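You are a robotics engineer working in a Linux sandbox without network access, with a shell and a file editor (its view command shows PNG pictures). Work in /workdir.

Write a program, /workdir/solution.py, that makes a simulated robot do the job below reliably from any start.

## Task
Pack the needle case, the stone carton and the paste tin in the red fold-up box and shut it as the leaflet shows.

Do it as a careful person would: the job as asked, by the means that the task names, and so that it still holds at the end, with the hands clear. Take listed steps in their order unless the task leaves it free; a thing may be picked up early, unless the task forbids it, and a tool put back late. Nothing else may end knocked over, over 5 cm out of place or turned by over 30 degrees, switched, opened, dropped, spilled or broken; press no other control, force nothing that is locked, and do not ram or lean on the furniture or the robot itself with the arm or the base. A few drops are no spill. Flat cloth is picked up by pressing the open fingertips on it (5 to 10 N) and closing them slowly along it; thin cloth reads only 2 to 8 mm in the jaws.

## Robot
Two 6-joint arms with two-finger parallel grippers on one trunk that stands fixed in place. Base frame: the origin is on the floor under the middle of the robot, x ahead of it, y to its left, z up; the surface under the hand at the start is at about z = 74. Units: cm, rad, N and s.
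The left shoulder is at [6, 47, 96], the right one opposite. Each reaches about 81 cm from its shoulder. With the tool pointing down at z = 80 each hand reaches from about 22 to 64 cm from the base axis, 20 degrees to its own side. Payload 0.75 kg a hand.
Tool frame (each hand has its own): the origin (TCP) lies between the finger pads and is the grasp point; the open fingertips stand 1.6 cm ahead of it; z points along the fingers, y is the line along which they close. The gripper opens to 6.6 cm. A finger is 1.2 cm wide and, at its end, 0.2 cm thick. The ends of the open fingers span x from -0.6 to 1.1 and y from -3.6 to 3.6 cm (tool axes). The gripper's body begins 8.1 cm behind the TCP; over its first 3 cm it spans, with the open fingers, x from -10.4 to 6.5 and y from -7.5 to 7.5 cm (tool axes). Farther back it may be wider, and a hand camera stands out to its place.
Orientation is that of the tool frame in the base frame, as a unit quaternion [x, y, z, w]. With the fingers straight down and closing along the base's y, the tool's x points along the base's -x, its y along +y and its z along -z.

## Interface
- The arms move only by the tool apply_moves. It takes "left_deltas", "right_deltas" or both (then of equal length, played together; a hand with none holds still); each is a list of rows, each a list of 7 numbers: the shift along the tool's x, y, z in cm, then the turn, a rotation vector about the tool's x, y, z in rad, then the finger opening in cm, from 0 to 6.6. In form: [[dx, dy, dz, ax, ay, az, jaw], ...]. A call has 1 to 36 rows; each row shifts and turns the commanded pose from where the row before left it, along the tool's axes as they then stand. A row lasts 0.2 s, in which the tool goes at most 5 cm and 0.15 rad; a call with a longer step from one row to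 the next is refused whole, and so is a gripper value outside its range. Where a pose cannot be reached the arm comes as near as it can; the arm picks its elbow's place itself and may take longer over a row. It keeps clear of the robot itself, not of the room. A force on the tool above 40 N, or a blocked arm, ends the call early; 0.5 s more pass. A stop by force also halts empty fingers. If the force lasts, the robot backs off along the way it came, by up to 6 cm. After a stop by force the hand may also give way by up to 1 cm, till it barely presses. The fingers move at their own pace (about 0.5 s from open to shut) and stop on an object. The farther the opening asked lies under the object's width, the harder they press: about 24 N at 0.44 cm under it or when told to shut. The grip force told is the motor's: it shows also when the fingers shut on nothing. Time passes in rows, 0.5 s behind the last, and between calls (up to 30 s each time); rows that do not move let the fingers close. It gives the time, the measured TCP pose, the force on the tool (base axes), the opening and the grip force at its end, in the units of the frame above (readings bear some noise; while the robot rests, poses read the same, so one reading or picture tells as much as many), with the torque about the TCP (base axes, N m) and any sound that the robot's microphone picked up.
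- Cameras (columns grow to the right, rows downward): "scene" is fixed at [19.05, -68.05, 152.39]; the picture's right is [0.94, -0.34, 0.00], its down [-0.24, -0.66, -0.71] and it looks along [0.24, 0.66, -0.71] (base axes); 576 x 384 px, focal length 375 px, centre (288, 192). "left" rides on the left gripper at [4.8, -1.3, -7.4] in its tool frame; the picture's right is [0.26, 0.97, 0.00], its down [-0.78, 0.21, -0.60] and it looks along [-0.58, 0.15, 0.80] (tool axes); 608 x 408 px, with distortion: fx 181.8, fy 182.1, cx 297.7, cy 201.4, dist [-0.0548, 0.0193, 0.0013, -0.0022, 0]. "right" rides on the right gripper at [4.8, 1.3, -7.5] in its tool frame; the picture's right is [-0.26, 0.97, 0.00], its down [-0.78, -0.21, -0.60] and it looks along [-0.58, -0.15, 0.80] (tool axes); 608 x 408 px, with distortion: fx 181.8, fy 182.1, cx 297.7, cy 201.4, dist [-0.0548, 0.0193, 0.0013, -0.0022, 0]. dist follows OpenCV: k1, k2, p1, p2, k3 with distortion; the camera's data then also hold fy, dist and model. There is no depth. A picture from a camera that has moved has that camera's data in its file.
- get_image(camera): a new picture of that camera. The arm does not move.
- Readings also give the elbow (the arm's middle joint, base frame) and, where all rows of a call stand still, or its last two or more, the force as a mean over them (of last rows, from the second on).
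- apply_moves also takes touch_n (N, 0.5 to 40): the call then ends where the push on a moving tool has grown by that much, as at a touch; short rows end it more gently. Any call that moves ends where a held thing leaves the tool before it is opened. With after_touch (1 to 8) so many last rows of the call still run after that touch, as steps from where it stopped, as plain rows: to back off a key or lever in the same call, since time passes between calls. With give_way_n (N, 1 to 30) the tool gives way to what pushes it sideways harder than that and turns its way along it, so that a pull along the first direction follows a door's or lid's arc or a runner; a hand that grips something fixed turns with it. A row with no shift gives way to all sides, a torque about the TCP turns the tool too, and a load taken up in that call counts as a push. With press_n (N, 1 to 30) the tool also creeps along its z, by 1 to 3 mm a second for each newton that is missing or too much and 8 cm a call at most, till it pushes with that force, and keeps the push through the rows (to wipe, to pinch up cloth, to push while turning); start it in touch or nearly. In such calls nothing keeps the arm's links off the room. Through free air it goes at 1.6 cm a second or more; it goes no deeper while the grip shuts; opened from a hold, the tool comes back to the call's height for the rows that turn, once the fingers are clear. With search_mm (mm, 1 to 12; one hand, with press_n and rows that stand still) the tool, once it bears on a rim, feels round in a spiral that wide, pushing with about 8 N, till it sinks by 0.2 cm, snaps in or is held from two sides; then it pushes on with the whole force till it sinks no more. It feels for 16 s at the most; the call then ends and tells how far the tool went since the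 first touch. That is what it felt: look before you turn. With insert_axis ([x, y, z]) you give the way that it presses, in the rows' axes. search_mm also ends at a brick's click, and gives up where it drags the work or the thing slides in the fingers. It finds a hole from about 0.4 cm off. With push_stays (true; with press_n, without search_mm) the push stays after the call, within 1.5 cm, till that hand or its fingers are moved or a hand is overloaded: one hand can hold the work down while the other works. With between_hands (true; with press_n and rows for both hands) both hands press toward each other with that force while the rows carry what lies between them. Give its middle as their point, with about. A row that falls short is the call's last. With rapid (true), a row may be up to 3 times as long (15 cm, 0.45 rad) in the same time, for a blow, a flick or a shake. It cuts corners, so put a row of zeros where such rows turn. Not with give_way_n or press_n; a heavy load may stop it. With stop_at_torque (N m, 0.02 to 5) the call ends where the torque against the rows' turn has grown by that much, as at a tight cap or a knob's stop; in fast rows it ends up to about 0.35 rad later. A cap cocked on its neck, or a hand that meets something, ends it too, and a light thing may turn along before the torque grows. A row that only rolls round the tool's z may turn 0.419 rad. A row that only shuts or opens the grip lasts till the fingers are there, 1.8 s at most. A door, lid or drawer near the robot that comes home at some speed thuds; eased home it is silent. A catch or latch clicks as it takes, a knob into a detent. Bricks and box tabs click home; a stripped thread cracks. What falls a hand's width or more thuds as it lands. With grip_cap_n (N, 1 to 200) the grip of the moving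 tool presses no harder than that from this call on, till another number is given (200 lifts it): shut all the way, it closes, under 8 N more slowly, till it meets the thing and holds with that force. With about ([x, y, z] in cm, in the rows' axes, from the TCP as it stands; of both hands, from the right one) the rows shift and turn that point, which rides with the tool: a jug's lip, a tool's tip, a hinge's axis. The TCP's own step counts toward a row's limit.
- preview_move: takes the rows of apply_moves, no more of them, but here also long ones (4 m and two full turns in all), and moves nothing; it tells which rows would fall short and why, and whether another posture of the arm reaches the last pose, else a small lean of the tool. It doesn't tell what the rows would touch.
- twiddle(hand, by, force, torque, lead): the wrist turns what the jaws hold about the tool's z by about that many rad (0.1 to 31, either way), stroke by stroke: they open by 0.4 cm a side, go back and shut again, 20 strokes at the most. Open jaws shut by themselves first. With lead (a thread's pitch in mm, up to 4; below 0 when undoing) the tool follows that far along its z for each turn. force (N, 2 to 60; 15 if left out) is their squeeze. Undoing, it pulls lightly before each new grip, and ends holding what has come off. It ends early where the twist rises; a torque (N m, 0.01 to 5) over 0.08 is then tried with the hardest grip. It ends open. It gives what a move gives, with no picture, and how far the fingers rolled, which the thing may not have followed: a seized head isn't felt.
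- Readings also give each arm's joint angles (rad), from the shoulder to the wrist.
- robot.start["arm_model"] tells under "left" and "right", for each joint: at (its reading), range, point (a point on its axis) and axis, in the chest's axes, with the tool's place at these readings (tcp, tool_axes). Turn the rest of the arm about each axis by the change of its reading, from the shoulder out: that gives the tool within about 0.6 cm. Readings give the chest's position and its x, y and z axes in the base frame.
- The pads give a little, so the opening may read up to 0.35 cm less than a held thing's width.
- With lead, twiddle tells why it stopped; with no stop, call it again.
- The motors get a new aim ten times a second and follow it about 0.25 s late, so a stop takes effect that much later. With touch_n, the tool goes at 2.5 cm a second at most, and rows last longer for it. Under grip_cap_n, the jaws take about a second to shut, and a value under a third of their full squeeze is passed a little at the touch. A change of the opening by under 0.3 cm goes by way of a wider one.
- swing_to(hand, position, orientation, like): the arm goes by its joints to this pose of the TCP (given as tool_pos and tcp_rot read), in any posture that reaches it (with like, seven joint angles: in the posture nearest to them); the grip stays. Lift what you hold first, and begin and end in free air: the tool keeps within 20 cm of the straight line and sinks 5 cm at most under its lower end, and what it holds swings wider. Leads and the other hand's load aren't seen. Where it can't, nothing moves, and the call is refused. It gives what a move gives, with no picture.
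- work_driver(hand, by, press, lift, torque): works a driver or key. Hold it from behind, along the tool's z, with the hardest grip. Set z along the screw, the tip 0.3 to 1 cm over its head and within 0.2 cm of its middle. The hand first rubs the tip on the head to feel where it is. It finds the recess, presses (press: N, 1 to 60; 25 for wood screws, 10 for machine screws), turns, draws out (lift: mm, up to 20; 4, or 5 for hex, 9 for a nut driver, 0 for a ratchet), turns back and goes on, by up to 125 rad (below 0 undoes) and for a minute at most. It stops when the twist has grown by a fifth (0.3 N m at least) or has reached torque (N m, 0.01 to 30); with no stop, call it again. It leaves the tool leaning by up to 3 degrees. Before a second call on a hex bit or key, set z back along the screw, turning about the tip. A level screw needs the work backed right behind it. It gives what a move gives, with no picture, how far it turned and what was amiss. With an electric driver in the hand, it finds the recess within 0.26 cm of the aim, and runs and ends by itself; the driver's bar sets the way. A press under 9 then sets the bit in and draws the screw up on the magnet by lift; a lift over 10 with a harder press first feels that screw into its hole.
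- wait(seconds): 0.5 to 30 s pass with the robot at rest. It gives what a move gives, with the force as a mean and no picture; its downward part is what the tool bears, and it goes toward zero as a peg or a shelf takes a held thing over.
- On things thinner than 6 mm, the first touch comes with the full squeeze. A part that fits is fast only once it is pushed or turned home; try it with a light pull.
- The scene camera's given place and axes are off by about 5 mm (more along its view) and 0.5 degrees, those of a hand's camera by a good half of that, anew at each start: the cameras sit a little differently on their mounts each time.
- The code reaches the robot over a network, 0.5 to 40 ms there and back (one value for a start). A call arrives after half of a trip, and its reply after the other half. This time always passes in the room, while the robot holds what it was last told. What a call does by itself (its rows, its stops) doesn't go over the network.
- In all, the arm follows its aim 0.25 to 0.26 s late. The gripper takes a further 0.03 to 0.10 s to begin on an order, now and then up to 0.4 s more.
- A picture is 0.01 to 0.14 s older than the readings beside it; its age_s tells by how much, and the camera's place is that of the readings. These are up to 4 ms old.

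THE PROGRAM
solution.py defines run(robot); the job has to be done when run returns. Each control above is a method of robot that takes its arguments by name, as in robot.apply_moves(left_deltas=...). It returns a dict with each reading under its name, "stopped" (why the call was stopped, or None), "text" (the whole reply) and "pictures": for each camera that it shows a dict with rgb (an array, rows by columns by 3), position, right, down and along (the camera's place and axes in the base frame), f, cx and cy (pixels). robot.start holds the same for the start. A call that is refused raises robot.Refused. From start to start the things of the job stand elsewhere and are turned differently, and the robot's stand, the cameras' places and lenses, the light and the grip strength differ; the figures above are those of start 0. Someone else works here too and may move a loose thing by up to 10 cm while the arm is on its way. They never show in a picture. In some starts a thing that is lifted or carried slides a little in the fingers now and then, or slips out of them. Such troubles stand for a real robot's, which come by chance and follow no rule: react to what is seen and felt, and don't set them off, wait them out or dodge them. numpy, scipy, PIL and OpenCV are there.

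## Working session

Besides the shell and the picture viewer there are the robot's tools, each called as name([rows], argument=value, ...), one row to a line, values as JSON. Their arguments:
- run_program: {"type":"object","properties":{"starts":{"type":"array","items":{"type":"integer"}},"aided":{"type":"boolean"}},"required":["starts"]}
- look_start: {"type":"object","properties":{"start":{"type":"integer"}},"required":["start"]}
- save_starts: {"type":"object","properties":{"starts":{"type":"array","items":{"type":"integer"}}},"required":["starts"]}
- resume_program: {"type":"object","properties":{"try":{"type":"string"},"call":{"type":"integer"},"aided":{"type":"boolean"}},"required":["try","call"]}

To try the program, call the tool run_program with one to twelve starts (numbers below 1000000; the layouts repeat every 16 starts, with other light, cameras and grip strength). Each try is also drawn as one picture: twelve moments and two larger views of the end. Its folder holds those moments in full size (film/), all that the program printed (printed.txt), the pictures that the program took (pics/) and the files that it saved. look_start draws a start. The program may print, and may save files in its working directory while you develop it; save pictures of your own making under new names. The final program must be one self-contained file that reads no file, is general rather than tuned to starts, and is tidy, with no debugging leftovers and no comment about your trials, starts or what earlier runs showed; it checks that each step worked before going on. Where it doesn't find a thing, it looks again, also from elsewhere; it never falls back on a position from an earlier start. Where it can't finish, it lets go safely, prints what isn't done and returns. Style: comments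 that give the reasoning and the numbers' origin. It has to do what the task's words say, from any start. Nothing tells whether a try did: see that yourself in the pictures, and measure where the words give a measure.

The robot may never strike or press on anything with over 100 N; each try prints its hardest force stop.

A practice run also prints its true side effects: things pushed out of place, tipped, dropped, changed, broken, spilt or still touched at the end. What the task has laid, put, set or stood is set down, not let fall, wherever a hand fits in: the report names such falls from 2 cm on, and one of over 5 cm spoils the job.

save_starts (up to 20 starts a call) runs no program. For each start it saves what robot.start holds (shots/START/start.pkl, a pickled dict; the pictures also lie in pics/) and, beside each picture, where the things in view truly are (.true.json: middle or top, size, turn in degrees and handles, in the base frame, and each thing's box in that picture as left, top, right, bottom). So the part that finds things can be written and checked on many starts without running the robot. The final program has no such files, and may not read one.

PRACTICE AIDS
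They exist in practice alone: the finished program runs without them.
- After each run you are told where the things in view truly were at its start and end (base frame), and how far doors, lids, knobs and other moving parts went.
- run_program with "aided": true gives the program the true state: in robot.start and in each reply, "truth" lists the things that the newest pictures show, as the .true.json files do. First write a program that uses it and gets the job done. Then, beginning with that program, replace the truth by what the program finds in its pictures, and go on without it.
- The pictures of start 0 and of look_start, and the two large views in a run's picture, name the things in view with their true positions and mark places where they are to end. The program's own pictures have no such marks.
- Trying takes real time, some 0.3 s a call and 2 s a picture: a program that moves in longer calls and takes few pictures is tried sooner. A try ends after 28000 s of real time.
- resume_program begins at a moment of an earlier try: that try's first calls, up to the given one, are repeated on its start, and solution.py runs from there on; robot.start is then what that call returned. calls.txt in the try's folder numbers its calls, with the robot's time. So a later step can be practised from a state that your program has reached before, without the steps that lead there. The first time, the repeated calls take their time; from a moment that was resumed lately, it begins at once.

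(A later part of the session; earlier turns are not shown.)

```bash
cd /workdir; ls; wc -l lib/*.py; cat lib/kin.py lib/vis.py
```

```text
an1.py
an2.py
an3.py
an4.py
an5.py
an6.py
an7.py
cal15.pkl
lib
mont.py
pics
rect.py
runs
shots
slack.py
solution.py
start0
t1.py
t2.py
t3.py
tops.py
v
  173 lib/arm.py
  212 lib/calib.py
   12 lib/clear.py
   20 lib/dbg.py
   66 lib/dev.py
  421 lib/fold.py
  108 lib/fold_old.py
   98 lib/fold_v2.py
  120 lib/kin.py
  239 lib/vis.py
 1469 total
import numpy as np
import cv2
from scipy.spatial.transform import Rotation

TABLE_Z = 74.0
UP = np.array([0.0, 0.0, 1.0])


def vec(*numbers):
    return np.array(numbers, float)


def unit(v):
    v = np.asarray(v, float)
    return v / np.linalg.norm(v)


def turn(rotation_vector):
    return cv2.Rodrigues(np.asarray(rotation_vector, float))[0]


def turn_vector(matrix):
    return Rotation.from_matrix(matrix).as_rotvec()


def about(axis, degrees):
    return turn(unit(axis) * np.radians(degrees))


def pose(rotation=np.eye(3), position=(0, 0, 0)):
    T = np.eye(4)
    T[:3, :3], T[:3, 3] = rotation, position
    return T


def inverse(T):
    return pose(T[:3, :3].T, -T[:3, :3].T @ T[:3, 3])


def carry(T, points):
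    return np.asarray(points, float) @ T[:3, :3].T + T[:3, 3]


def hinged(point, axis, degrees):
    R = about(axis, degrees)
    return pose(R, point - R @ point)


def blend(A, B, share):
    R = A[:3, :3] @ turn(share * turn_vector(A[:3, :3].T @ B[:3, :3]))
    return pose(R, A[:3, 3] + share * (B[:3, 3] - A[:3, 3]))


def gap(A, B):
    """Distance (cm) and angle (rad) between two poses."""
    cosine = (np.trace(A[:3, :3].T @ B[:3, :3]) - 1) / 2
    return np.linalg.norm(A[:3, 3] - B[:3, 3]), np.arccos(np.clip(cosine, -1, 1))


def _rz(a):
    c, s = np.cos(a), np.sin(a)
    return np.array([[c, -s, 0], [s, c, 0], [0, 0, 1.0]])


def _ry(a):
    c, s = np.cos(a), np.sin(a)
    return np.array([[c, 0, s], [0, 1.0, 0], [-s, 0, c]])


class Kinematics:
    UPPER, CRANK, FORE, HAND = 30.59, 0.1959, 30.0, 19.98
    LOW = vec(-3.054, -1.815, 0.035, -3.054, -1.832, -3.054)
    HIGH = vec(3.054, 1.2217, 3.106, 3.054, 2.199, 3.054)

    def __init__(self, side):
        self.side = side            # +1 left, -1 right
        self.shoulder = vec(6.0, 47.0 * side, 96.0)

    def links(self, q):
        s = -self.side
        R1 = _rz(s * q[0])
        elbow = self.shoulder + self.UPPER * (R1 @ _ry(q[1] + self.CRANK))[:, 2]
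        R3 = R1 @ _ry(q[1] + q[2])
        wrist = elbow + self.FORE * R3[:, 2]
        R4 = R3 @ _rz(s * q[3])
        R6 = R4 @ _ry(q[4]) @ _rz(s * q[5])
        axes = np.array([s * UP, R1[:, 1], R1[:, 1], s * R3[:, 2], R4[:, 1], s * R6[:, 2]])
        points = np.array([self.shoulder, self.shoulder, elbow, wrist, wrist, wrist])
        return pose(R6, wrist + self.HAND * R6[:, 2]), axes, points

    def forward(self, q):
        return self.links(q)[0]

    def jacobian(self, q):
        T, axes, points = self.links(q)
        return np.vstack([np.cross(axes, T[:3, 3] - points).T, axes.T])

    def solve(self, T):
        s = -self.side
        w = T[:3, 3] - self.HAND * T[:3, 2] - self.shoulder
        r, d = np.hypot(w[0], w[1]), np.linalg.norm(w)
        if d >= self.UPPER + self.FORE:
            return None
        bend = np.arccos((d * d - self.UPPER ** 2 - self.FORE ** 2) / (2 * self.UPPER * self.FORE))
        lean = np.arctan2(r, w[2]) - np.arctan2(self.FORE * np.sin(bend), self.UPPER + self.FORE * np.cos(bend))
        heading = np.arctan2(w[1], w[0])
        M = (_rz(heading) @ _ry(lean + bend)).T @ T[:3, :3]
        return vec(s * heading, lean - self.CRANK, bend + self.CRANK, s * np.arctan2(M[1, 2], M[0, 2]),
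                   np.arccos(np.clip(M[2, 2], -1, 1)), s * np.arctan2(M[2, 1], -M[2, 0]))

    def margin(self, T):
        q = self.solve(T)
        return -1.0 if q is None else float(min((q - self.LOW).min(), (self.HIGH - q).min()))


def tool_axes(along, jaw):
    """Rotation with z along the fingers and y as near to `jaw` as it can be."""
    z = unit(along)
    x = unit(np.cross(jaw, z))
    return np.column_stack([x, np.cross(z, x), z])
from kin import *


class Picture:
    """One picture, freed of lens distortion; `place` is the camera's pose in the base frame."""

    def __init__(self, data):
        axes = np.column_stack([data["right"], data["down"], data["along"]])
        u, _, vt = np.linalg.svd(axes)
        self.place = pose(u @ vt, data["position"])
        self.focal = vec(data["f"], data.get("fy", data["f"]))
        self.centre = vec(data["cx"], data["cy"]) - 0.5
        self.rgb = np.ascontiguousarray(data["rgb"])
        if "dist" in data:
            lens = np.array([[self.focal[0], 0, self.centre[0]], [0, self.focal[1], self.centre[1]], [0, 0, 1]])
            self.rgb = cv2.undistort(self.rgb, lens, np.asarray(data["dist"], float))
        self.size = vec(self.rgb.shape[1], self.rgb.shape[0])
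        smooth = cv2.GaussianBlur(self.rgb.astype(np.float32), (0, 0), 0.6)
        r, g, b = cv2.split(smooth)
        white = np.percentile(g, 90)
        self.red = np.clip(((r - np.maximum(g, b)) / (r + 0.12 * white) - 0.16) / 0.18, 0, 1)
        self.light = np.clip((g / white - 0.22) / 0.15, 0, 1) * (1 - self.red)
        self.green = g / white
        self.shade = np.log(r + 0.1 * white)

    def pixels(self, points):
        """Pixels of points that are given in the camera's frame."""
        return points[..., :2] / np.maximum(points[..., 2:], 1e-3) * self.focal + self.centre

    def project(self, points, place=None):
        return self.pixels(carry(inverse(self.place if place is None else place), points))

    def rays(self, pixels):
        """Directions in the camera's frame, one unit deep."""
        pixels = np.asarray(pixels, float).reshape(-1, 2)
        return np.column_stack([(pixels - self.centre) / self.focal, np.ones(len(pixels))])

    def on_level(self, pixels, z, place=None):
        place = self.place if place is None else place
        rays = self.rays(pixels) @ place[:3, :3].T
        return place[:3, 3] + rays * ((z - place[2, 3]) / rays[:, 2])[:, None]

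    def inside(self, pixels, border=3):
        return np.all((pixels > border) & (pixels < self.size - 1 - border), axis=-1)


def sample(image, pixels):
    pixels = pixels.astype(np.float32)
    return cv2.remap(image, pixels[..., 0], pixels[..., 1], cv2.INTER_LINEAR)


# The blank in its own frame: x across, y from the front wall to the lid, z up from the table.
CARD = 0.3
SIDE_X, WALL_Y, EAR_Y, WALL = 9.14, 8.66, 8.31, 4.8
TOP_Y, INNER_Y, LID_Y, FLAP_Y, WING_X = -13.45, -14.15, 13.47, 29.75, 8.68


def _both_halves(half):
    return half + [(-x, y) for x, y in reversed(half)]


def _panels():
    panels = {
        "base": (None, (0, 0), (1, 0), _both_halves([(SIDE_X, -WALL_Y), (SIDE_X, WALL_Y)])),
        "front": ("base", (0, -WALL_Y), (-1, 0), _both_halves([(9.15, TOP_Y), (9.15, -WALL_Y)])),
        "top": ("front", (0, TOP_Y), (-1, 0), _both_halves([(9.0, INNER_Y), (9.0, TOP_Y)])),
        "inner": ("top", (0, INNER_Y), (-1, 0), _both_halves(
            [(3.3, -18.8), (3.5, -19.1), (6.7, -19.1), (6.9, -18.8), (8.6, -18.8), (8.8, INNER_Y)])),
        "back": ("base", (0, WALL_Y), (1, 0), _both_halves([(9.1, WALL_Y), (9.1, LID_Y)])),
        "lid": ("back", (0, LID_Y), (1, 0), _both_halves([(WING_X, LID_Y), (WING_X, FLAP_Y)])),
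        "flap": ("lid", (0, FLAP_Y), (1, 0), _both_halves([(8.2, FLAP_Y), (7.05, 33.6)])),
    }
    for s, sign in ((1, "+"), (-1, "-")):
        def half(points):
            return [(s * x, y) for x, y in points][::s]
        panels["side" + sign] = ("base", (s * SIDE_X, 0), (0, -s), half(
            [(SIDE_X, -EAR_Y), (13.97, -EAR_Y), (13.97, EAR_Y), (SIDE_X, EAR_Y)]))
        panels["front ear" + sign] = ("side" + sign, (0, -EAR_Y), (-1, 0), half(
            [(9.45, -14.2), (12.8, -14.2), (13.8, -12.3), (13.8, -EAR_Y), (9.45, -EAR_Y)]))
        panels["back ear" + sign] = ("side" + sign, (0, EAR_Y), (1, 0), half(
            [(9.45, EAR_Y), (13.8, EAR_Y), (13.8, 11.9), (12.7, 13.8), (9.45, 13.8)]))
        panels["wing" + sign] = ("lid", (s * WING_X, 0), (0, -s), half(
            [(WING_X, 14.0), (9.9, 14.6), (11.2, 16.0), (12.75, 18.5), (12.75, 27.5), (WING_X, 28.9)]))
    return {name: (parent, vec(*point, CARD / 2), vec(*axis, 0), np.array(outline, float))
            for name, (parent, point, axis, outline) in panels.items()}


PANELS = _panels()
HINGES = [name for name in PANELS if name != "base"]


def panel_poses(angles):
    """Where each panel's flat coordinates lie in the box's frame."""
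    poses = {"base": np.eye(4)}
    for name in HINGES:
        parent, point, axis, _ = PANELS[name]
        poses[name] = poses[parent] @ hinged(point, axis, angles.get(name, 0.0))
    return poses


def lying(x, y, yaw):
    return pose(about(UP, yaw), (x, y, TABLE_Z))


NAMES = list(PANELS)
SLOTS = [np.array([(a, -8.12), (b, -8.12), (b, -7.76), (a, -7.76)])[::-1] for a, b in ((3.3, 6.9), (-6.9, -3.3))]
GRID, CORNER = 0.02, vec(-15, -20)


def _flat_map():
    """The blank as a raster of panel numbers, for quick ray tests."""
    labels = np.full((int(55 / GRID), int(30 / GRID)), 255, np.uint8)
    shapes = [(i, PANELS[name][3]) for i, name in enumerate(NAMES)] + [(255, slot) for slot in SLOTS]
    for number, outline in shapes:
        cv2.fillPoly(labels, [np.round((outline - CORNER) / GRID).astype(np.int32)], number)
    return labels


def _rim_points(step=0.5):
    """Points along both faces' outlines: panel number, place, direction and outward normal."""
    rows = []
    shapes = [(i, PANELS[name][3]) for i, name in enumerate(NAMES)] + [(0, slot) for slot in SLOTS]
    for number, outline in shapes:
        for a, b in zip(outline, np.roll(outline, -1, 0)):
            n = int(np.ceil(np.linalg.norm(b - a) / step))
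            t = unit(b - a)
            for share in (np.arange(n) + 0.5) / n:
                rows += [[number, *(a + share * (b - a)), z, *t, 0, t[1], -t[0], 0] for z in (0, CARD)]
    rows = np.array(rows)
    return rows[:, 0].astype(int), rows[:, 1:4], rows[:, 4:7], rows[:, 7:10]


FLAT_MAP = _flat_map()
RIM_PANEL, RIM_POINT, RIM_ALONG, RIM_OUT = _rim_points()


def cast(frames, rays):
    """First panel on each ray and its depth; `frames` are the panels' poses in the camera's frame."""
    first, depth = np.full(len(rays), -1), np.full(len(rays), np.inf)
    for number, T in enumerate(frames):
        eye, d = -T[:3, 3] @ T[:3, :3], rays @ T[:3, :3]
        for z in (0.0, CARD / 2, CARD):
            t = (z - eye[2]) / np.where(np.abs(d[:, 2]) < 1e-9, 1e-9, d[:, 2])
            cell = np.clip((eye[:2] + t[:, None] * d[:, :2] - CORNER) / GRID + 0.5, 0,
                           vec(*FLAT_MAP.shape[::-1]) - 1).astype(int)
            hit = (FLAT_MAP[cell[:, 1], cell[:, 0]] == number) & (t > 0) & (t < depth)
            first[hit], depth[hit] = number, t[hit]
    return first, depth


def frames_of(box_in_camera, angles):
    poses = panel_poses(angles)
    return np.array([box_in_camera @ poses[name] for name in NAMES])


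def placed(frames, panel, points):
    return np.einsum("nij,nj->ni", frames[panel, :3, :3], points) + frames[panel, :3, 3]


def visible_rim(picture, frames):
    """Rim points that make an edge in the picture, their outward normals, and which stand against no card."""
    P = placed(frames, RIM_PANEL, RIM_POINT)
    uv = picture.pixels(P)
    keep = np.flatnonzero((P[:, 2] > 1.5) & picture.inside(uv))
    P, uv, panel = P[keep], uv[keep], RIM_PANEL[keep]
    along = picture.pixels(placed(frames, panel, RIM_POINT[keep] + 0.05 * RIM_ALONG[keep])) - uv
    length = np.linalg.norm(along, axis=1) + 1e-9
    normal = np.column_stack([along[:, 1], -along[:, 0]]) / length[:, None]
    # Outward is away from the middle of the card's thickness, a little way in from the rim.
    core = RIM_POINT[keep] * [1, 1, 0] + [0, 0, CARD / 2] - CARD / 2 * RIM_OUT[keep]
    core = picture.pixels(placed(frames, panel, core)) - uv
    normal *= -np.sign(np.sum(core * normal, axis=1))[:, None]
    _, own = cast(frames, picture.rays(uv - 0.3 * normal))
    beyond, depth = cast(frames, picture.rays(uv + 1.2 * normal))
    seen = np.abs(own - P[:, 2]) < 0.25 + 0.03 * P[:, 2]
    alone = beyond < 0
    facing = np.abs(np.sum(frames[panel, :3, 2] * frames[beyond, :3, 2], axis=1))
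    against = ~alone & (beyond != panel) & (facing < 0.9) & (depth > P[:, 2] + 0.8)
    good = seen & (alone | against)
    # Far stretches of the rim crowd into few pixels and count for less.
    return keep[good], uv[good], normal[good], alone[good], np.minimum(1, 10 * length[good] / 4)


def find_edges(picture, uv, normal, alone, reach):
    """How far along each normal the picture's edge lies, and how clear it is (0 to 1)."""
    steps = np.arange(-reach - 3, reach + 4, dtype=float)
    line = uv[:, None] + steps[None, :, None] * normal[:, None]
    red, light = sample(picture.red, line), sample(picture.light, line)
    green, shade = sample(picture.green, line), sample(picture.shade, line)
    n = len(steps)
    inner, middle, outer = slice(0, n - 4), slice(2, n - 2), slice(4, n)
    rise = (green[:, 3:n - 1] - green[:, 1:n - 3])
    free = np.maximum(rise, 0) * red[:, inner] * np.maximum(light[:, outer], light[:, 3:n - 1]) / 0.2
    step = np.abs(shade[:, 3:n - 1] - shade[:, 1:n - 3]) * red[:, inner] * red[:, middle] * red[:, outer] / 0.12
    strength = np.where(alone[:, None], free, step)
    peaks = (strength[:, 1:-1] >= strength[:, :-2]) & (strength[:, 1:-1] >= strength[:, 2:])
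    offsets = steps[3:n - 3]
    score = np.minimum(strength[:, 1:-1], 1) * peaks * (1 - 0.5 * (offsets / (reach + 1)) ** 2)
    best = np.argmax(score, axis=1)
    rows = np.arange(len(uv))
    curve = np.where(alone[:, None], rise, step)
    a, b, c = (curve[rows, best + k] for k in range(3))
    fine = np.clip(0.5 * (a - c) / np.minimum(a - 2 * b + c, -1e-6), -0.7, 0.7)
    clear = np.minimum(strength[rows, best + 1], 1) * peaks[rows, best]
    return offsets[best] + fine, np.where(clear > 0.3, clear, 0)


def fit_edges(pictures, frames_for, start, spread, reaches=(24, 16, 10, 6, 4, 3, 2), prior=None):
    """Fit the numbers x so that the box's rim, as frames_for(x) places it, lies on the pictures' edges."""
    x = np.array(start, float)
    spread = np.asarray(spread, float)
    prior = x.copy() if prior is None else np.asarray(prior, float)
    weight_of_prior = np.diag(spread ** -2.0) if spread.ndim == 1 else np.linalg.inv(spread)
    H, matched = weight_of_prior, 0.0
    for reach in reaches:
        now = frames_for(x)
        moved = [frames_for(x + 1e-3 * e) for e in np.eye(len(x))]
        J, miss, weight = [np.zeros((0, len(x)))], [np.zeros(0)], [np.zeros(0)]
        for k, picture in enumerate(pictures):
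            index, uv, normal, alone, share = visible_rim(picture, now[k])
            if len(index) == 0:
                continue
            offset, clear = find_edges(picture, uv, normal, alone, reach)
            shifts = [picture.pixels(placed(m[k], RIM_PANEL[index], RIM_POINT[index])) - uv for m in moved]
            J.append(np.einsum("pni,ni->np", np.array(shifts), normal) / 1e-3)
            miss.append(offset)
            weight.append(clear * share * np.where(alone, 1.0, 0.4))
        J, miss, weight = np.vstack(J), np.concatenate(miss), np.concatenate(weight)
        scale = max(0.7, reach / 3.5)
        change = np.zeros(len(x))
        for _ in range(5):
            rest = miss - J @ change
            # Neighbouring points err alike, so each counts as if it were 2.5 times less sure.
            w = weight / (1 + (rest / scale) ** 2) ** 1.5 / (2.5 * scale) ** 2
            H = J.T @ (w[:, None] * J) + weight_of_prior
            change = np.linalg.solve(H, J.T @ (w * miss) + weight_of_prior @ (prior - x))
        x += change
        matched = float(np.sum(weight * np.exp(-0.5 * (miss - J @ change) ** 2)))
    return x, np.linalg.inv(H), matched
```

```bash
cd /workdir; cat lib/arm.py
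```

```text
from vis import *
import re

OPEN = 6.6
TIP = vec(0.38, 0.0, 1.6)       # middle of the fingertips' end in the tool frame


STIFFNESS = vec(250, 250, 300, 70, 80, 20)       # N m per rad of each joint


class Stuck(Exception):
    """A step cannot be done; the text says which."""


class Arm:
    """One arm. `goal` and `actual` are true tool poses; `aim` is the pose that the motors are told."""

    def __init__(self, name, side, readings):
        self.name, self.side, self.kin = name, side, Kinematics(side)
        self.offsets = np.zeros(6)
        axes = np.array([[0.26 * side, 0.966, 0], [-0.776, 0.208 * side, -0.595], [-0.575, 0.154 * side, 0.804]]).T
        u, _, vt = np.linalg.svd(axes)
        self.mount = pose(u @ vt, (4.83, -1.29 * side, -7.44))
        self.jaw = OPEN
        self.bias, self.push = np.zeros(6), np.zeros(3)
        self.read(readings)
        self.start_from_readings()

    def read(self, readings):
        self.joints = np.delete(readings[self.name + "_joint angles"], 2)
        self.width = readings[self.name + "_grip_width"]
        self.force = np.array(readings.get(self.name + "_mean force", readings[self.name + "_wrist_force"]))

    def start_from_readings(self):
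        self.goal = self.actual
        self.heading, self.push = np.zeros(6), np.zeros(3)
        self.lead = self.friction(self.joints, self.heading)
        self.aim = self.kin.forward(self.joints + self.lead)

    @property
    def actual(self):
        return self.kin.forward(self.joints + self.offsets)

    @property
    def camera(self):
        return self.actual @ self.mount

    def motor_joints(self, T):
        q = self.kin.solve(T)
        return None if q is None else q - self.offsets

    def margin(self, T):
        """How far (rad) the nearest joint stays from its end at the true pose T; below 0 if out of reach."""
        q = self.motor_joints(T)
        return -1.0 if q is None else float(min((q - self.kin.LOW).min(), (self.kin.HIGH - q).min(),
                                                q[2] - self.kin.CRANK - 0.12, q[4] - 0.03))

    def friction(self, q, heading):
        """By how much each joint's aim has to lead for the joint to move in the sense `heading`."""
        wrist = self.kin.links(q)[2][3] - self.kin.shoulder
        r = np.hypot(wrist[0], wrist[1])
        rising = vec(0.22, 0.0, 0.15, 0.3, 0.5, 0.35)
        falling = vec(-0.3, -0.4 - 0.047 * r, -0.4 - 0.012 * r, -0.25, -0.2, -0.4)
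        return np.radians((rising + falling) / 2 + heading * (rising - falling) / 2)

    def rows(self, points):
        rows, before = [], self.motor_joints(self.goal)
        for T, jaw, push in points:
            q = self.motor_joints(T)
            if q is None:
                raise Stuck(f"the {self.name} hand cannot reach {np.round(T[:3, 3], 1)}")
            self.heading = np.clip(self.heading + (q - before) / np.radians(0.1), -1, 1)
            J = self.kin.jacobian(q)[:3].T / 100
            self.heading = np.clip(self.heading + (J @ (push - self.push)) / STIFFNESS / np.radians(0.1), -1, 1)
            wanted = self.friction(q, self.heading) + self.bias + J @ push / STIFFNESS
            self.lead = self.lead + np.clip(wanted - self.lead, -0.03, 0.03)
            aim = self.kin.forward(np.clip(q + self.lead, self.kin.LOW + 0.003, self.kin.HIGH - 0.003))
            distance, angle = gap(self.aim, aim)
            aim = blend(self.aim, aim, min(1.0, 4.9 / (distance + 1e-9), 0.148 / (angle + 1e-9)))
            step = inverse(self.aim) @ aim
            rows.append([float(v) for v in (*step[:3, 3], *turn_vector(step[:3, :3]), jaw)])
            self.aim, self.goal, self.jaw, self.push, before = aim, T, jaw, push, q
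        return rows


class Robot:
    carrying = False

    def __init__(self, link):
        self.link = link
        self.left, self.right = Arm("left", 1, link.start), Arm("right", -1, link.start)
        self.arms = (self.left, self.right)
        self.heard = ""

    def note(self, reply):
        for arm in self.arms:
            arm.read(reply)
        self.heard += " ".join(line for line in reply["text"].split("\n") if "sound" in line or "heard" in line)
        return reply

    def picture(self, name):
        return Picture(self.link.get_image(camera=name)["pictures"][name])

    def swing(self, arm, T):
        q = arm.motor_joints(T)
        aim = arm.kin.forward(q)
        self.note(self.link.swing_to(hand=arm.name, position=aim[:3, 3].tolist(),
                                     orientation=Rotation.from_matrix(aim[:3, :3]).as_quat().tolist(),
                                     like=np.insert(q, 2, 0).tolist()))
        arm.aim, arm.goal, arm.lead, arm.heading = aim, T, np.zeros(6), np.zeros(6)

    def follow(self, paths, speed=8.0, go_on=True, **options):
        """Play {arm: [pose or (pose, opening) or (pose, opening, push), ...]} at `speed` cm/s."""
        fine = {arm: [] for arm in paths}
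        last = {arm: (arm.goal, arm.jaw, arm.push) for arm in paths}
        for points in zip(*paths.values()):
            points = [p if isinstance(p, tuple) else (p,) for p in points]
            points = {arm: p + last[arm][len(p):] for arm, p in zip(paths, points)}
            n = 1
            for arm in paths:
                distance, angle = gap(last[arm][0], points[arm][0])
                n = max(n, distance / (0.2 * speed), angle / min(0.11, 0.02 * speed),
                        np.linalg.norm(points[arm][2] - last[arm][2]) / 4.0)
            n = int(np.ceil(n - 1e-6))
            for arm in paths:
                (A, _, f), (B, jaw, g) = last[arm], points[arm]
                fine[arm] += [(blend(A, B, s), jaw, f + s * (g - f)) for s in np.arange(1, n + 1) / n]
            last = points
        done, count, mishaps = 0, len(next(iter(fine.values()))), 0
        while done < count:
            rows = {arm.name + "_deltas": arm.rows(fine[arm][done:done + 36]) for arm in paths}
            reply = self.note(self.link.apply_moves(**rows, **options))
            ended = reply["stopped"] or next((line for line in reply["text"].split("\n") if "out of reach" in line), None)
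            if not ended:
                done += 36
                continue
            print("STOP", ended)
            # A stop resets the commands of both arms, so a hand that holds the box down has to press anew.
            reset = self.arms if reply["stopped"] else [arm for arm in paths if arm.name + " hand out" in reply["text"]]
            pressing = {arm: [(arm.goal, arm.jaw, arm.push)] for arm in reset if arm not in paths and arm.push.any()}
            for arm in reset:
                arm.start_from_readings()
            if pressing:
                self.follow(pressing)
            mishaps += 1
            if mishaps > 3 or not go_on or not ("out of reach" in ended or "left the tool" in ended and not self.carrying):
                return False
            done = min(done + int(re.search(r"rows? (\d+)", ended).group(1)), count - 1)
        return True

    def move(self, arm, *points, speed=8.0, **options):
        return self.follow({arm: list(points)}, speed, **options)

    def grip(self, arm, jaw, **options):
        return self.move(arm, (arm.goal, jaw), **options)

    def travel(self, goals, speed=1.0):
        """Go to the poses by the straight way in joint space."""
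        ends = {arm: (arm.kin.solve(arm.goal), arm.kin.solve(T)) for arm, T in goals.items()}
        n = int(max(np.abs(b - a).max() for a, b in ends.values()) / 0.05) + 2
        paths = {}
        for arm, (a, b) in ends.items():
            paths[arm] = [arm.kin.forward(a + (b - a) * s) for s in np.linspace(0, 1, n + 1)]
        cost = np.max([[max(gap(p, q)[0] / 3.2, gap(p, q)[1] / 0.1) for p, q in zip(path, path[1:])]
                       for path in paths.values()], axis=0) / speed
        total = np.r_[0, np.cumsum(cost + 1e-6)]
        shares = np.interp(np.linspace(0, total[-1], int(total[-1]) + 2)[1:], total, np.linspace(0, 1, n + 1))
        return self.follow({arm: [arm.kin.forward(a + (b - a) * s) for s in shares] for arm, (a, b) in ends.items()}, 18.0)


def with_tip(R, point, finger=0, jaw=0.0):
    """Tool pose with the end of a finger's pad (+1, -1; 0 for the middle between them) at `point`."""
    return pose(R, np.asarray(point, float) - R @ (TIP + vec(0, finger * jaw / 2, 0)))
```

```bash
cd /workdir; cat lib/calib.py
```

```text
from arm import *
from scipy.optimize import least_squares


def nudged(T, x):
    """T shifted by x[:3] (cm) and turned by x[3:] (degrees) along its own axes."""
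    return T @ pose(turn(np.radians(x[3:6])), x[:3])


def difference(A, B):
    D = inverse(A) @ B
    return np.r_[D[:3, 3], np.degrees(turn_vector(D[:3, :3]))]


def top_view(picture, image, z, place=None, cell=0.5):
    """`image` as seen from above on the level z; rows run along x from 0, columns along y from -70."""
    x, y = np.meshgrid(np.arange(0, 90, cell), np.arange(-70, 70, cell), indexing="ij")
    P = carry(inverse(picture.place if place is None else place), np.stack([x, y, np.full_like(x, z)], -1))
    return sample(image, np.where(P[..., 2:] > 1, np.clip(picture.pixels(P), -9, 9999), -9))


def find_flat_blank(views):
    """Best place (x, y, yaw) of the flat blank in [(picture, place), ...] and the share of it that shows red."""
    red = sum(top_view(p, p.red, TABLE_Z + CARD, place) for p, place in views)
    light = sum(top_view(p, p.light, TABLE_Z + CARD, place) for p, place in views)
    evidence = np.pad((red - light) / np.maximum(1, red + light), 76).astype(np.float32)
    best = (-np.inf,)
    for yaw in range(0, 360, 4):
        shape = np.zeros((153, 153), np.uint8)
        for _, _, _, outline in PANELS.values():
            corners = outline @ about(UP, yaw)[:2, :2].T / 0.5 + 76
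            cv2.fillPoly(shape, [np.round(corners[:, ::-1] * 8).astype(np.int32)], 1, shift=3)
        template = 2.0 * shape - cv2.dilate(shape, np.ones((9, 9), np.uint8))
        score = cv2.matchTemplate(evidence, template.astype(np.float32), cv2.TM_CCORR)
        i, j = np.unravel_index(np.argmax(score), score.shape)
        if score[i, j] > best[0]:
            seen = np.sum(np.maximum(evidence[i:i + 153, j:j + 153], 0) * shape) / shape.sum()
            best = (score[i, j], vec(0.5 * i, 0.5 * j - 70, yaw), seen)
    return best[1:]


def camera_over_blank(picture, guess, doubt):
    """The camera's pose in the flat blank's frame, its covariance and the number of matched rim points."""
    def frames_for(x):
        return [frames_of(inverse(nudged(guess, x)), {})]
    starts = [np.zeros(6)]
    if doubt > 1:
        starts += [np.r_[0, 0, 0, a, b, c] for a in (-6, 0, 6) for b in (-6, 0, 6) for c in (-5, 5)]
    spread = [2, 2, 2, 6, 6, 6]
    fits = [fit_edges([picture], frames_for, x, spread, (24, 16, 10, 6, 3), prior=np.zeros(6)) for x in starts]
    x = max(fits, key=lambda fit: fit[2])[0]
    x, covariance, matched = fit_edges([picture], frames_for, x, spread, (4, 3, 2), prior=np.zeros(6))
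    return nudged(guess, x), covariance, matched


def finger_corners(arm):
    """Per open finger: a point up its front edge, the tip's two corners and a point up its back edge."""
    return [np.array([(1.1, y * (1.22 if y * arm.side < 0 else 1.21), 0.3), (0.89, y, 1.6),
                      (-0.14, y, 1.6), (-0.84, y * 1.075, 0.3)]) for y in (-3.3, 3.3)]


def see_fingertips(arm, pictures):
    """Pixels of the four tip corners. The fingers are what stays dark in all pictures of the hand's camera."""
    bright = np.percentile([np.exp(p.shade) for p in pictures], 75, axis=0).astype(np.float32)
    shifts = np.array([(a, b) for a in range(-22, 23) for b in range(-22, 23)], float)
    steps = np.arange(-5, 5.01, 0.25)

    def along_edges(corners):
        for a, b in zip(corners, corners[1:]):
            normal = unit(vec(b[1] - a[1], a[0] - b[0]))
            normal *= np.sign(((a + b) / 2 - corners.mean(axis=0)) @ normal)
            yield a + np.linspace(0.18, 0.85, 12)[:, None] * (b - a), normal

    found = []
    for finger in finger_corners(arm):
        corners = pictures[0].project(finger, arm.mount)
        score = sum(np.minimum(np.log(sample(bright, P + shifts[:, None] + 2.5 * n) /
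                                      sample(bright, P + shifts[:, None] - 2.5 * n)), 0.8).sum(axis=1)
                    for P, n in along_edges(corners))
        corners = corners + shifts[np.argmax(score)]
        for _ in range(3):
            lines = []
            for P, n in along_edges(corners):
                profile = sample(bright, P[:, None] + steps[None, :, None] * n)
                rise = profile[:, 6:] - profile[:, :-6]
                rise = np.maximum(rise - 0.5 * rise.max(axis=1, keepdims=True), 0)
                edge = P + ((rise @ steps[3:-3]) / (rise.sum(axis=1) + 1e-9))[:, None] * n
                dx, dy, x, y = cv2.fitLine(edge.astype(np.float32), cv2.DIST_HUBER, 0, 0.01, 0.01).ravel()
                lines.append(vec(dy, -dx, dx * y - dy * x))
            for k in (0, 1):
                crossing = np.cross(lines[k], lines[k + 1])
                corners[[3 * k, 1 + k]] += crossing[:2] / crossing[2] - corners[1 + k]
        found.append(corners[1:3])
    return np.vstack(found)


def solve_calibration(arms, sightings, tips, blank):
    """Joint offsets, camera mounts and the blank's place from {arm: [(joints, camera in blank, covariance)]}."""
    def misses(x):
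        box, out = lying(*x[:3]), [(x[:3] - blank) / [1, 1, 0.7]]
        for arm, own in zip(arms, x[3:].reshape(-1, 12)):
            mount = nudged(arm.mount, own[6:])
            out.append(own / [1.5, 1.5, 1.5, 5, 3, 5, 0.25, 0.25, 0.25, 0.4, 0.4, 0.4])
            for joints, camera, covariance in sightings[arm]:
                d = difference(camera, inverse(box) @ arm.kin.forward(joints + np.radians(own[:6])) @ mount)
                out.append(np.linalg.solve(np.linalg.cholesky(covariance + np.diag([0.06] * 3 + [0.2] * 3) ** 2), d))
            if arm in tips:
                picture, pixels = tips[arm]
                out.append((picture.project(np.vstack([f[1:3] for f in finger_corners(arm)]), mount) - pixels).ravel() / 0.7)
        return np.concatenate(out)
    fit = least_squares(misses, np.r_[blank, np.zeros(12 * len(arms))], loss="soft_l1", f_scale=2.0)
    return fit.x[:3], fit.x[3:].reshape(-1, 12), fit.fun


def viewpoints(arm, middle):
    """Reachable poses that show the blank from well apart in all three wrist joints."""
    out = unit((middle - arm.kin.shoulder) * [1, 1, 0])
    across = np.cross(UP, out)
    poses = []
    for swerve, roll, height, tilt in ((0, 0, 24, 15), (28, -55, 20, 20), (-25, 10, 17, 32), (-20, 75, 22, 10), (10, -110, 15, 30), (5, 30, 13, 10)):
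        along = unit(-UP + out * np.tan(np.radians(tilt)) + across * arm.side * np.tan(np.radians(swerve)))
        R = tool_axes(along, across) @ about(UP, roll * arm.side)
        gaze = R @ vec(-0.12, 0, 1)
        T = pose(R, middle + gaze * height / gaze[2])
        for _ in range(40):
            if arm.margin(T) > 0.2 and T[0, 3] > 27:
                poses.append(T)
                break
            T = pose(R, T[:3, 3] + (vec(1, 0, 0) if T[0, 3] <= 27 else -out))
    return poses


def parked(arm):
    return pose(tool_axes(-UP, vec(0.6 * arm.side, 1, 0)), (34, 38 * arm.side, 100))


def calibrate(robot, log=None):
    for arm in robot.arms:
        robot.swing(arm, parked(arm))
    scene = robot.picture("scene")
    blank, seen = find_flat_blank([(scene, scene.place)])
    blank = fit_edges([scene], lambda x: [frames_of(inverse(scene.place) @ lying(*x), {})], blank, [2, 2, 4], (8, 5, 3))[0]
    sightings, tips = {arm: [] for arm in robot.arms}, {}
    for arm in robot.arms:
        pictures, own, seen_at = [], np.zeros(12), blank
        for T in viewpoints(arm, carry(lying(*blank), (0, 3, 0))):
            robot.travel({arm: T})
            picture = robot.picture(arm.name)
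            guess = inverse(lying(*seen_at)) @ arm.kin.forward(arm.joints + np.radians(own[:6])) @ nudged(arm.mount, own[6:])
            camera, covariance, matched = camera_over_blank(picture, guess, 2 if len(pictures) < 2 else 0)
            print(arm.name, round(matched), difference(guess, camera))
            if log is not None:
                log.append((picture, frames_of(inverse(camera), {})))
            pictures.append(picture)
            sightings[arm].append((arm.joints, camera, covariance))
            seen_at, (own,), _ = solve_calibration([arm], sightings, {}, blank)
        tips[arm] = pictures[0], see_fingertips(arm, pictures)
        robot.travel({arm: parked(arm)})
    blank, found, misses = solve_calibration(robot.arms, sightings, tips, blank)
    for arm, own in zip(robot.arms, found):
        motor = arm.motor_joints(arm.goal)
        arm.offsets, arm.mount = np.radians(own[:6]), nudged(arm.mount, own[6:])
        arm.goal = arm.kin.forward(motor + arm.offsets)
    guess = inverse(lying(*blank)) @ scene.place
    robot.scene_place = lying(*blank) @ nudged(guess, fit_edges(
        [scene], lambda x: [frames_of(inverse(nudged(guess, x)), {})], np.zeros(6), [0.7, 0.7, 1.2, 0.6, 0.6, 0.6], (8, 5, 3, 2))[0])
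    print(blank, found, np.sqrt(np.mean(misses ** 2)), np.abs(misses).max())
    return blank


class Box:
    """What is known of the box: its place (x, y, yaw) and the angle of each crease."""

    def __init__(self, place):
        self.place, self.angles = np.array(place, float), dict.fromkeys(HINGES, 0.0)

    @property
    def frame(self):
        return lying(*self.place)

    def at(self, *point):
        return carry(self.frame, point)

    def way(self, *direction):
        return self.frame[:3, :3] @ np.array(direction, float)

    def on(self, panel, *point):
        return carry(self.frame @ panel_poses(self.angles)[panel], point)


def look(robot, box, cameras, loose={}, slide=1.0, log=None, maybe=()):
    """Fit the box's place and the creases in `loose` ({name: spread in degrees}) to new pictures."""
    pictures = [robot.picture(getattr(c, "name", c)) for c in cameras]
    places = [robot.scene_place if c == "scene" else c.camera for c in cameras]
    names = list(loose)

    def frames_for(x):
        panels = frames_of(lying(*x[:3]), {**box.angles, **dict(zip(names, x[3:]))})
        return [inverse(nudged(place, own)) @ panels for place, own in zip(places, x[3 + len(names):].reshape(-1, 6))]
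    spread = np.r_[slide, slide, 3 * slide, list(loose.values()), ([0.05] * 3 + [0.3] * 3) * len(places)]
    fits = []
    for other in ({}, *maybe):
        start = np.r_[box.place, [other.get(n, box.angles[n]) for n in names], np.zeros(6 * len(places))]
        fits.append(fit_edges(pictures, frames_for, start, spread))
    if maybe:
        print("   fits", [(np.round(f[0][3:3 + len(names)]), round(f[2])) for f in fits])
    x, covariance, matched = max(fits, key=lambda fit: fit[2])
    box.place = x[:3]
    box.angles.update(zip(names, x[3:]))
    if log is not None:
        log += zip(pictures, frames_for(x))
    return matched
```

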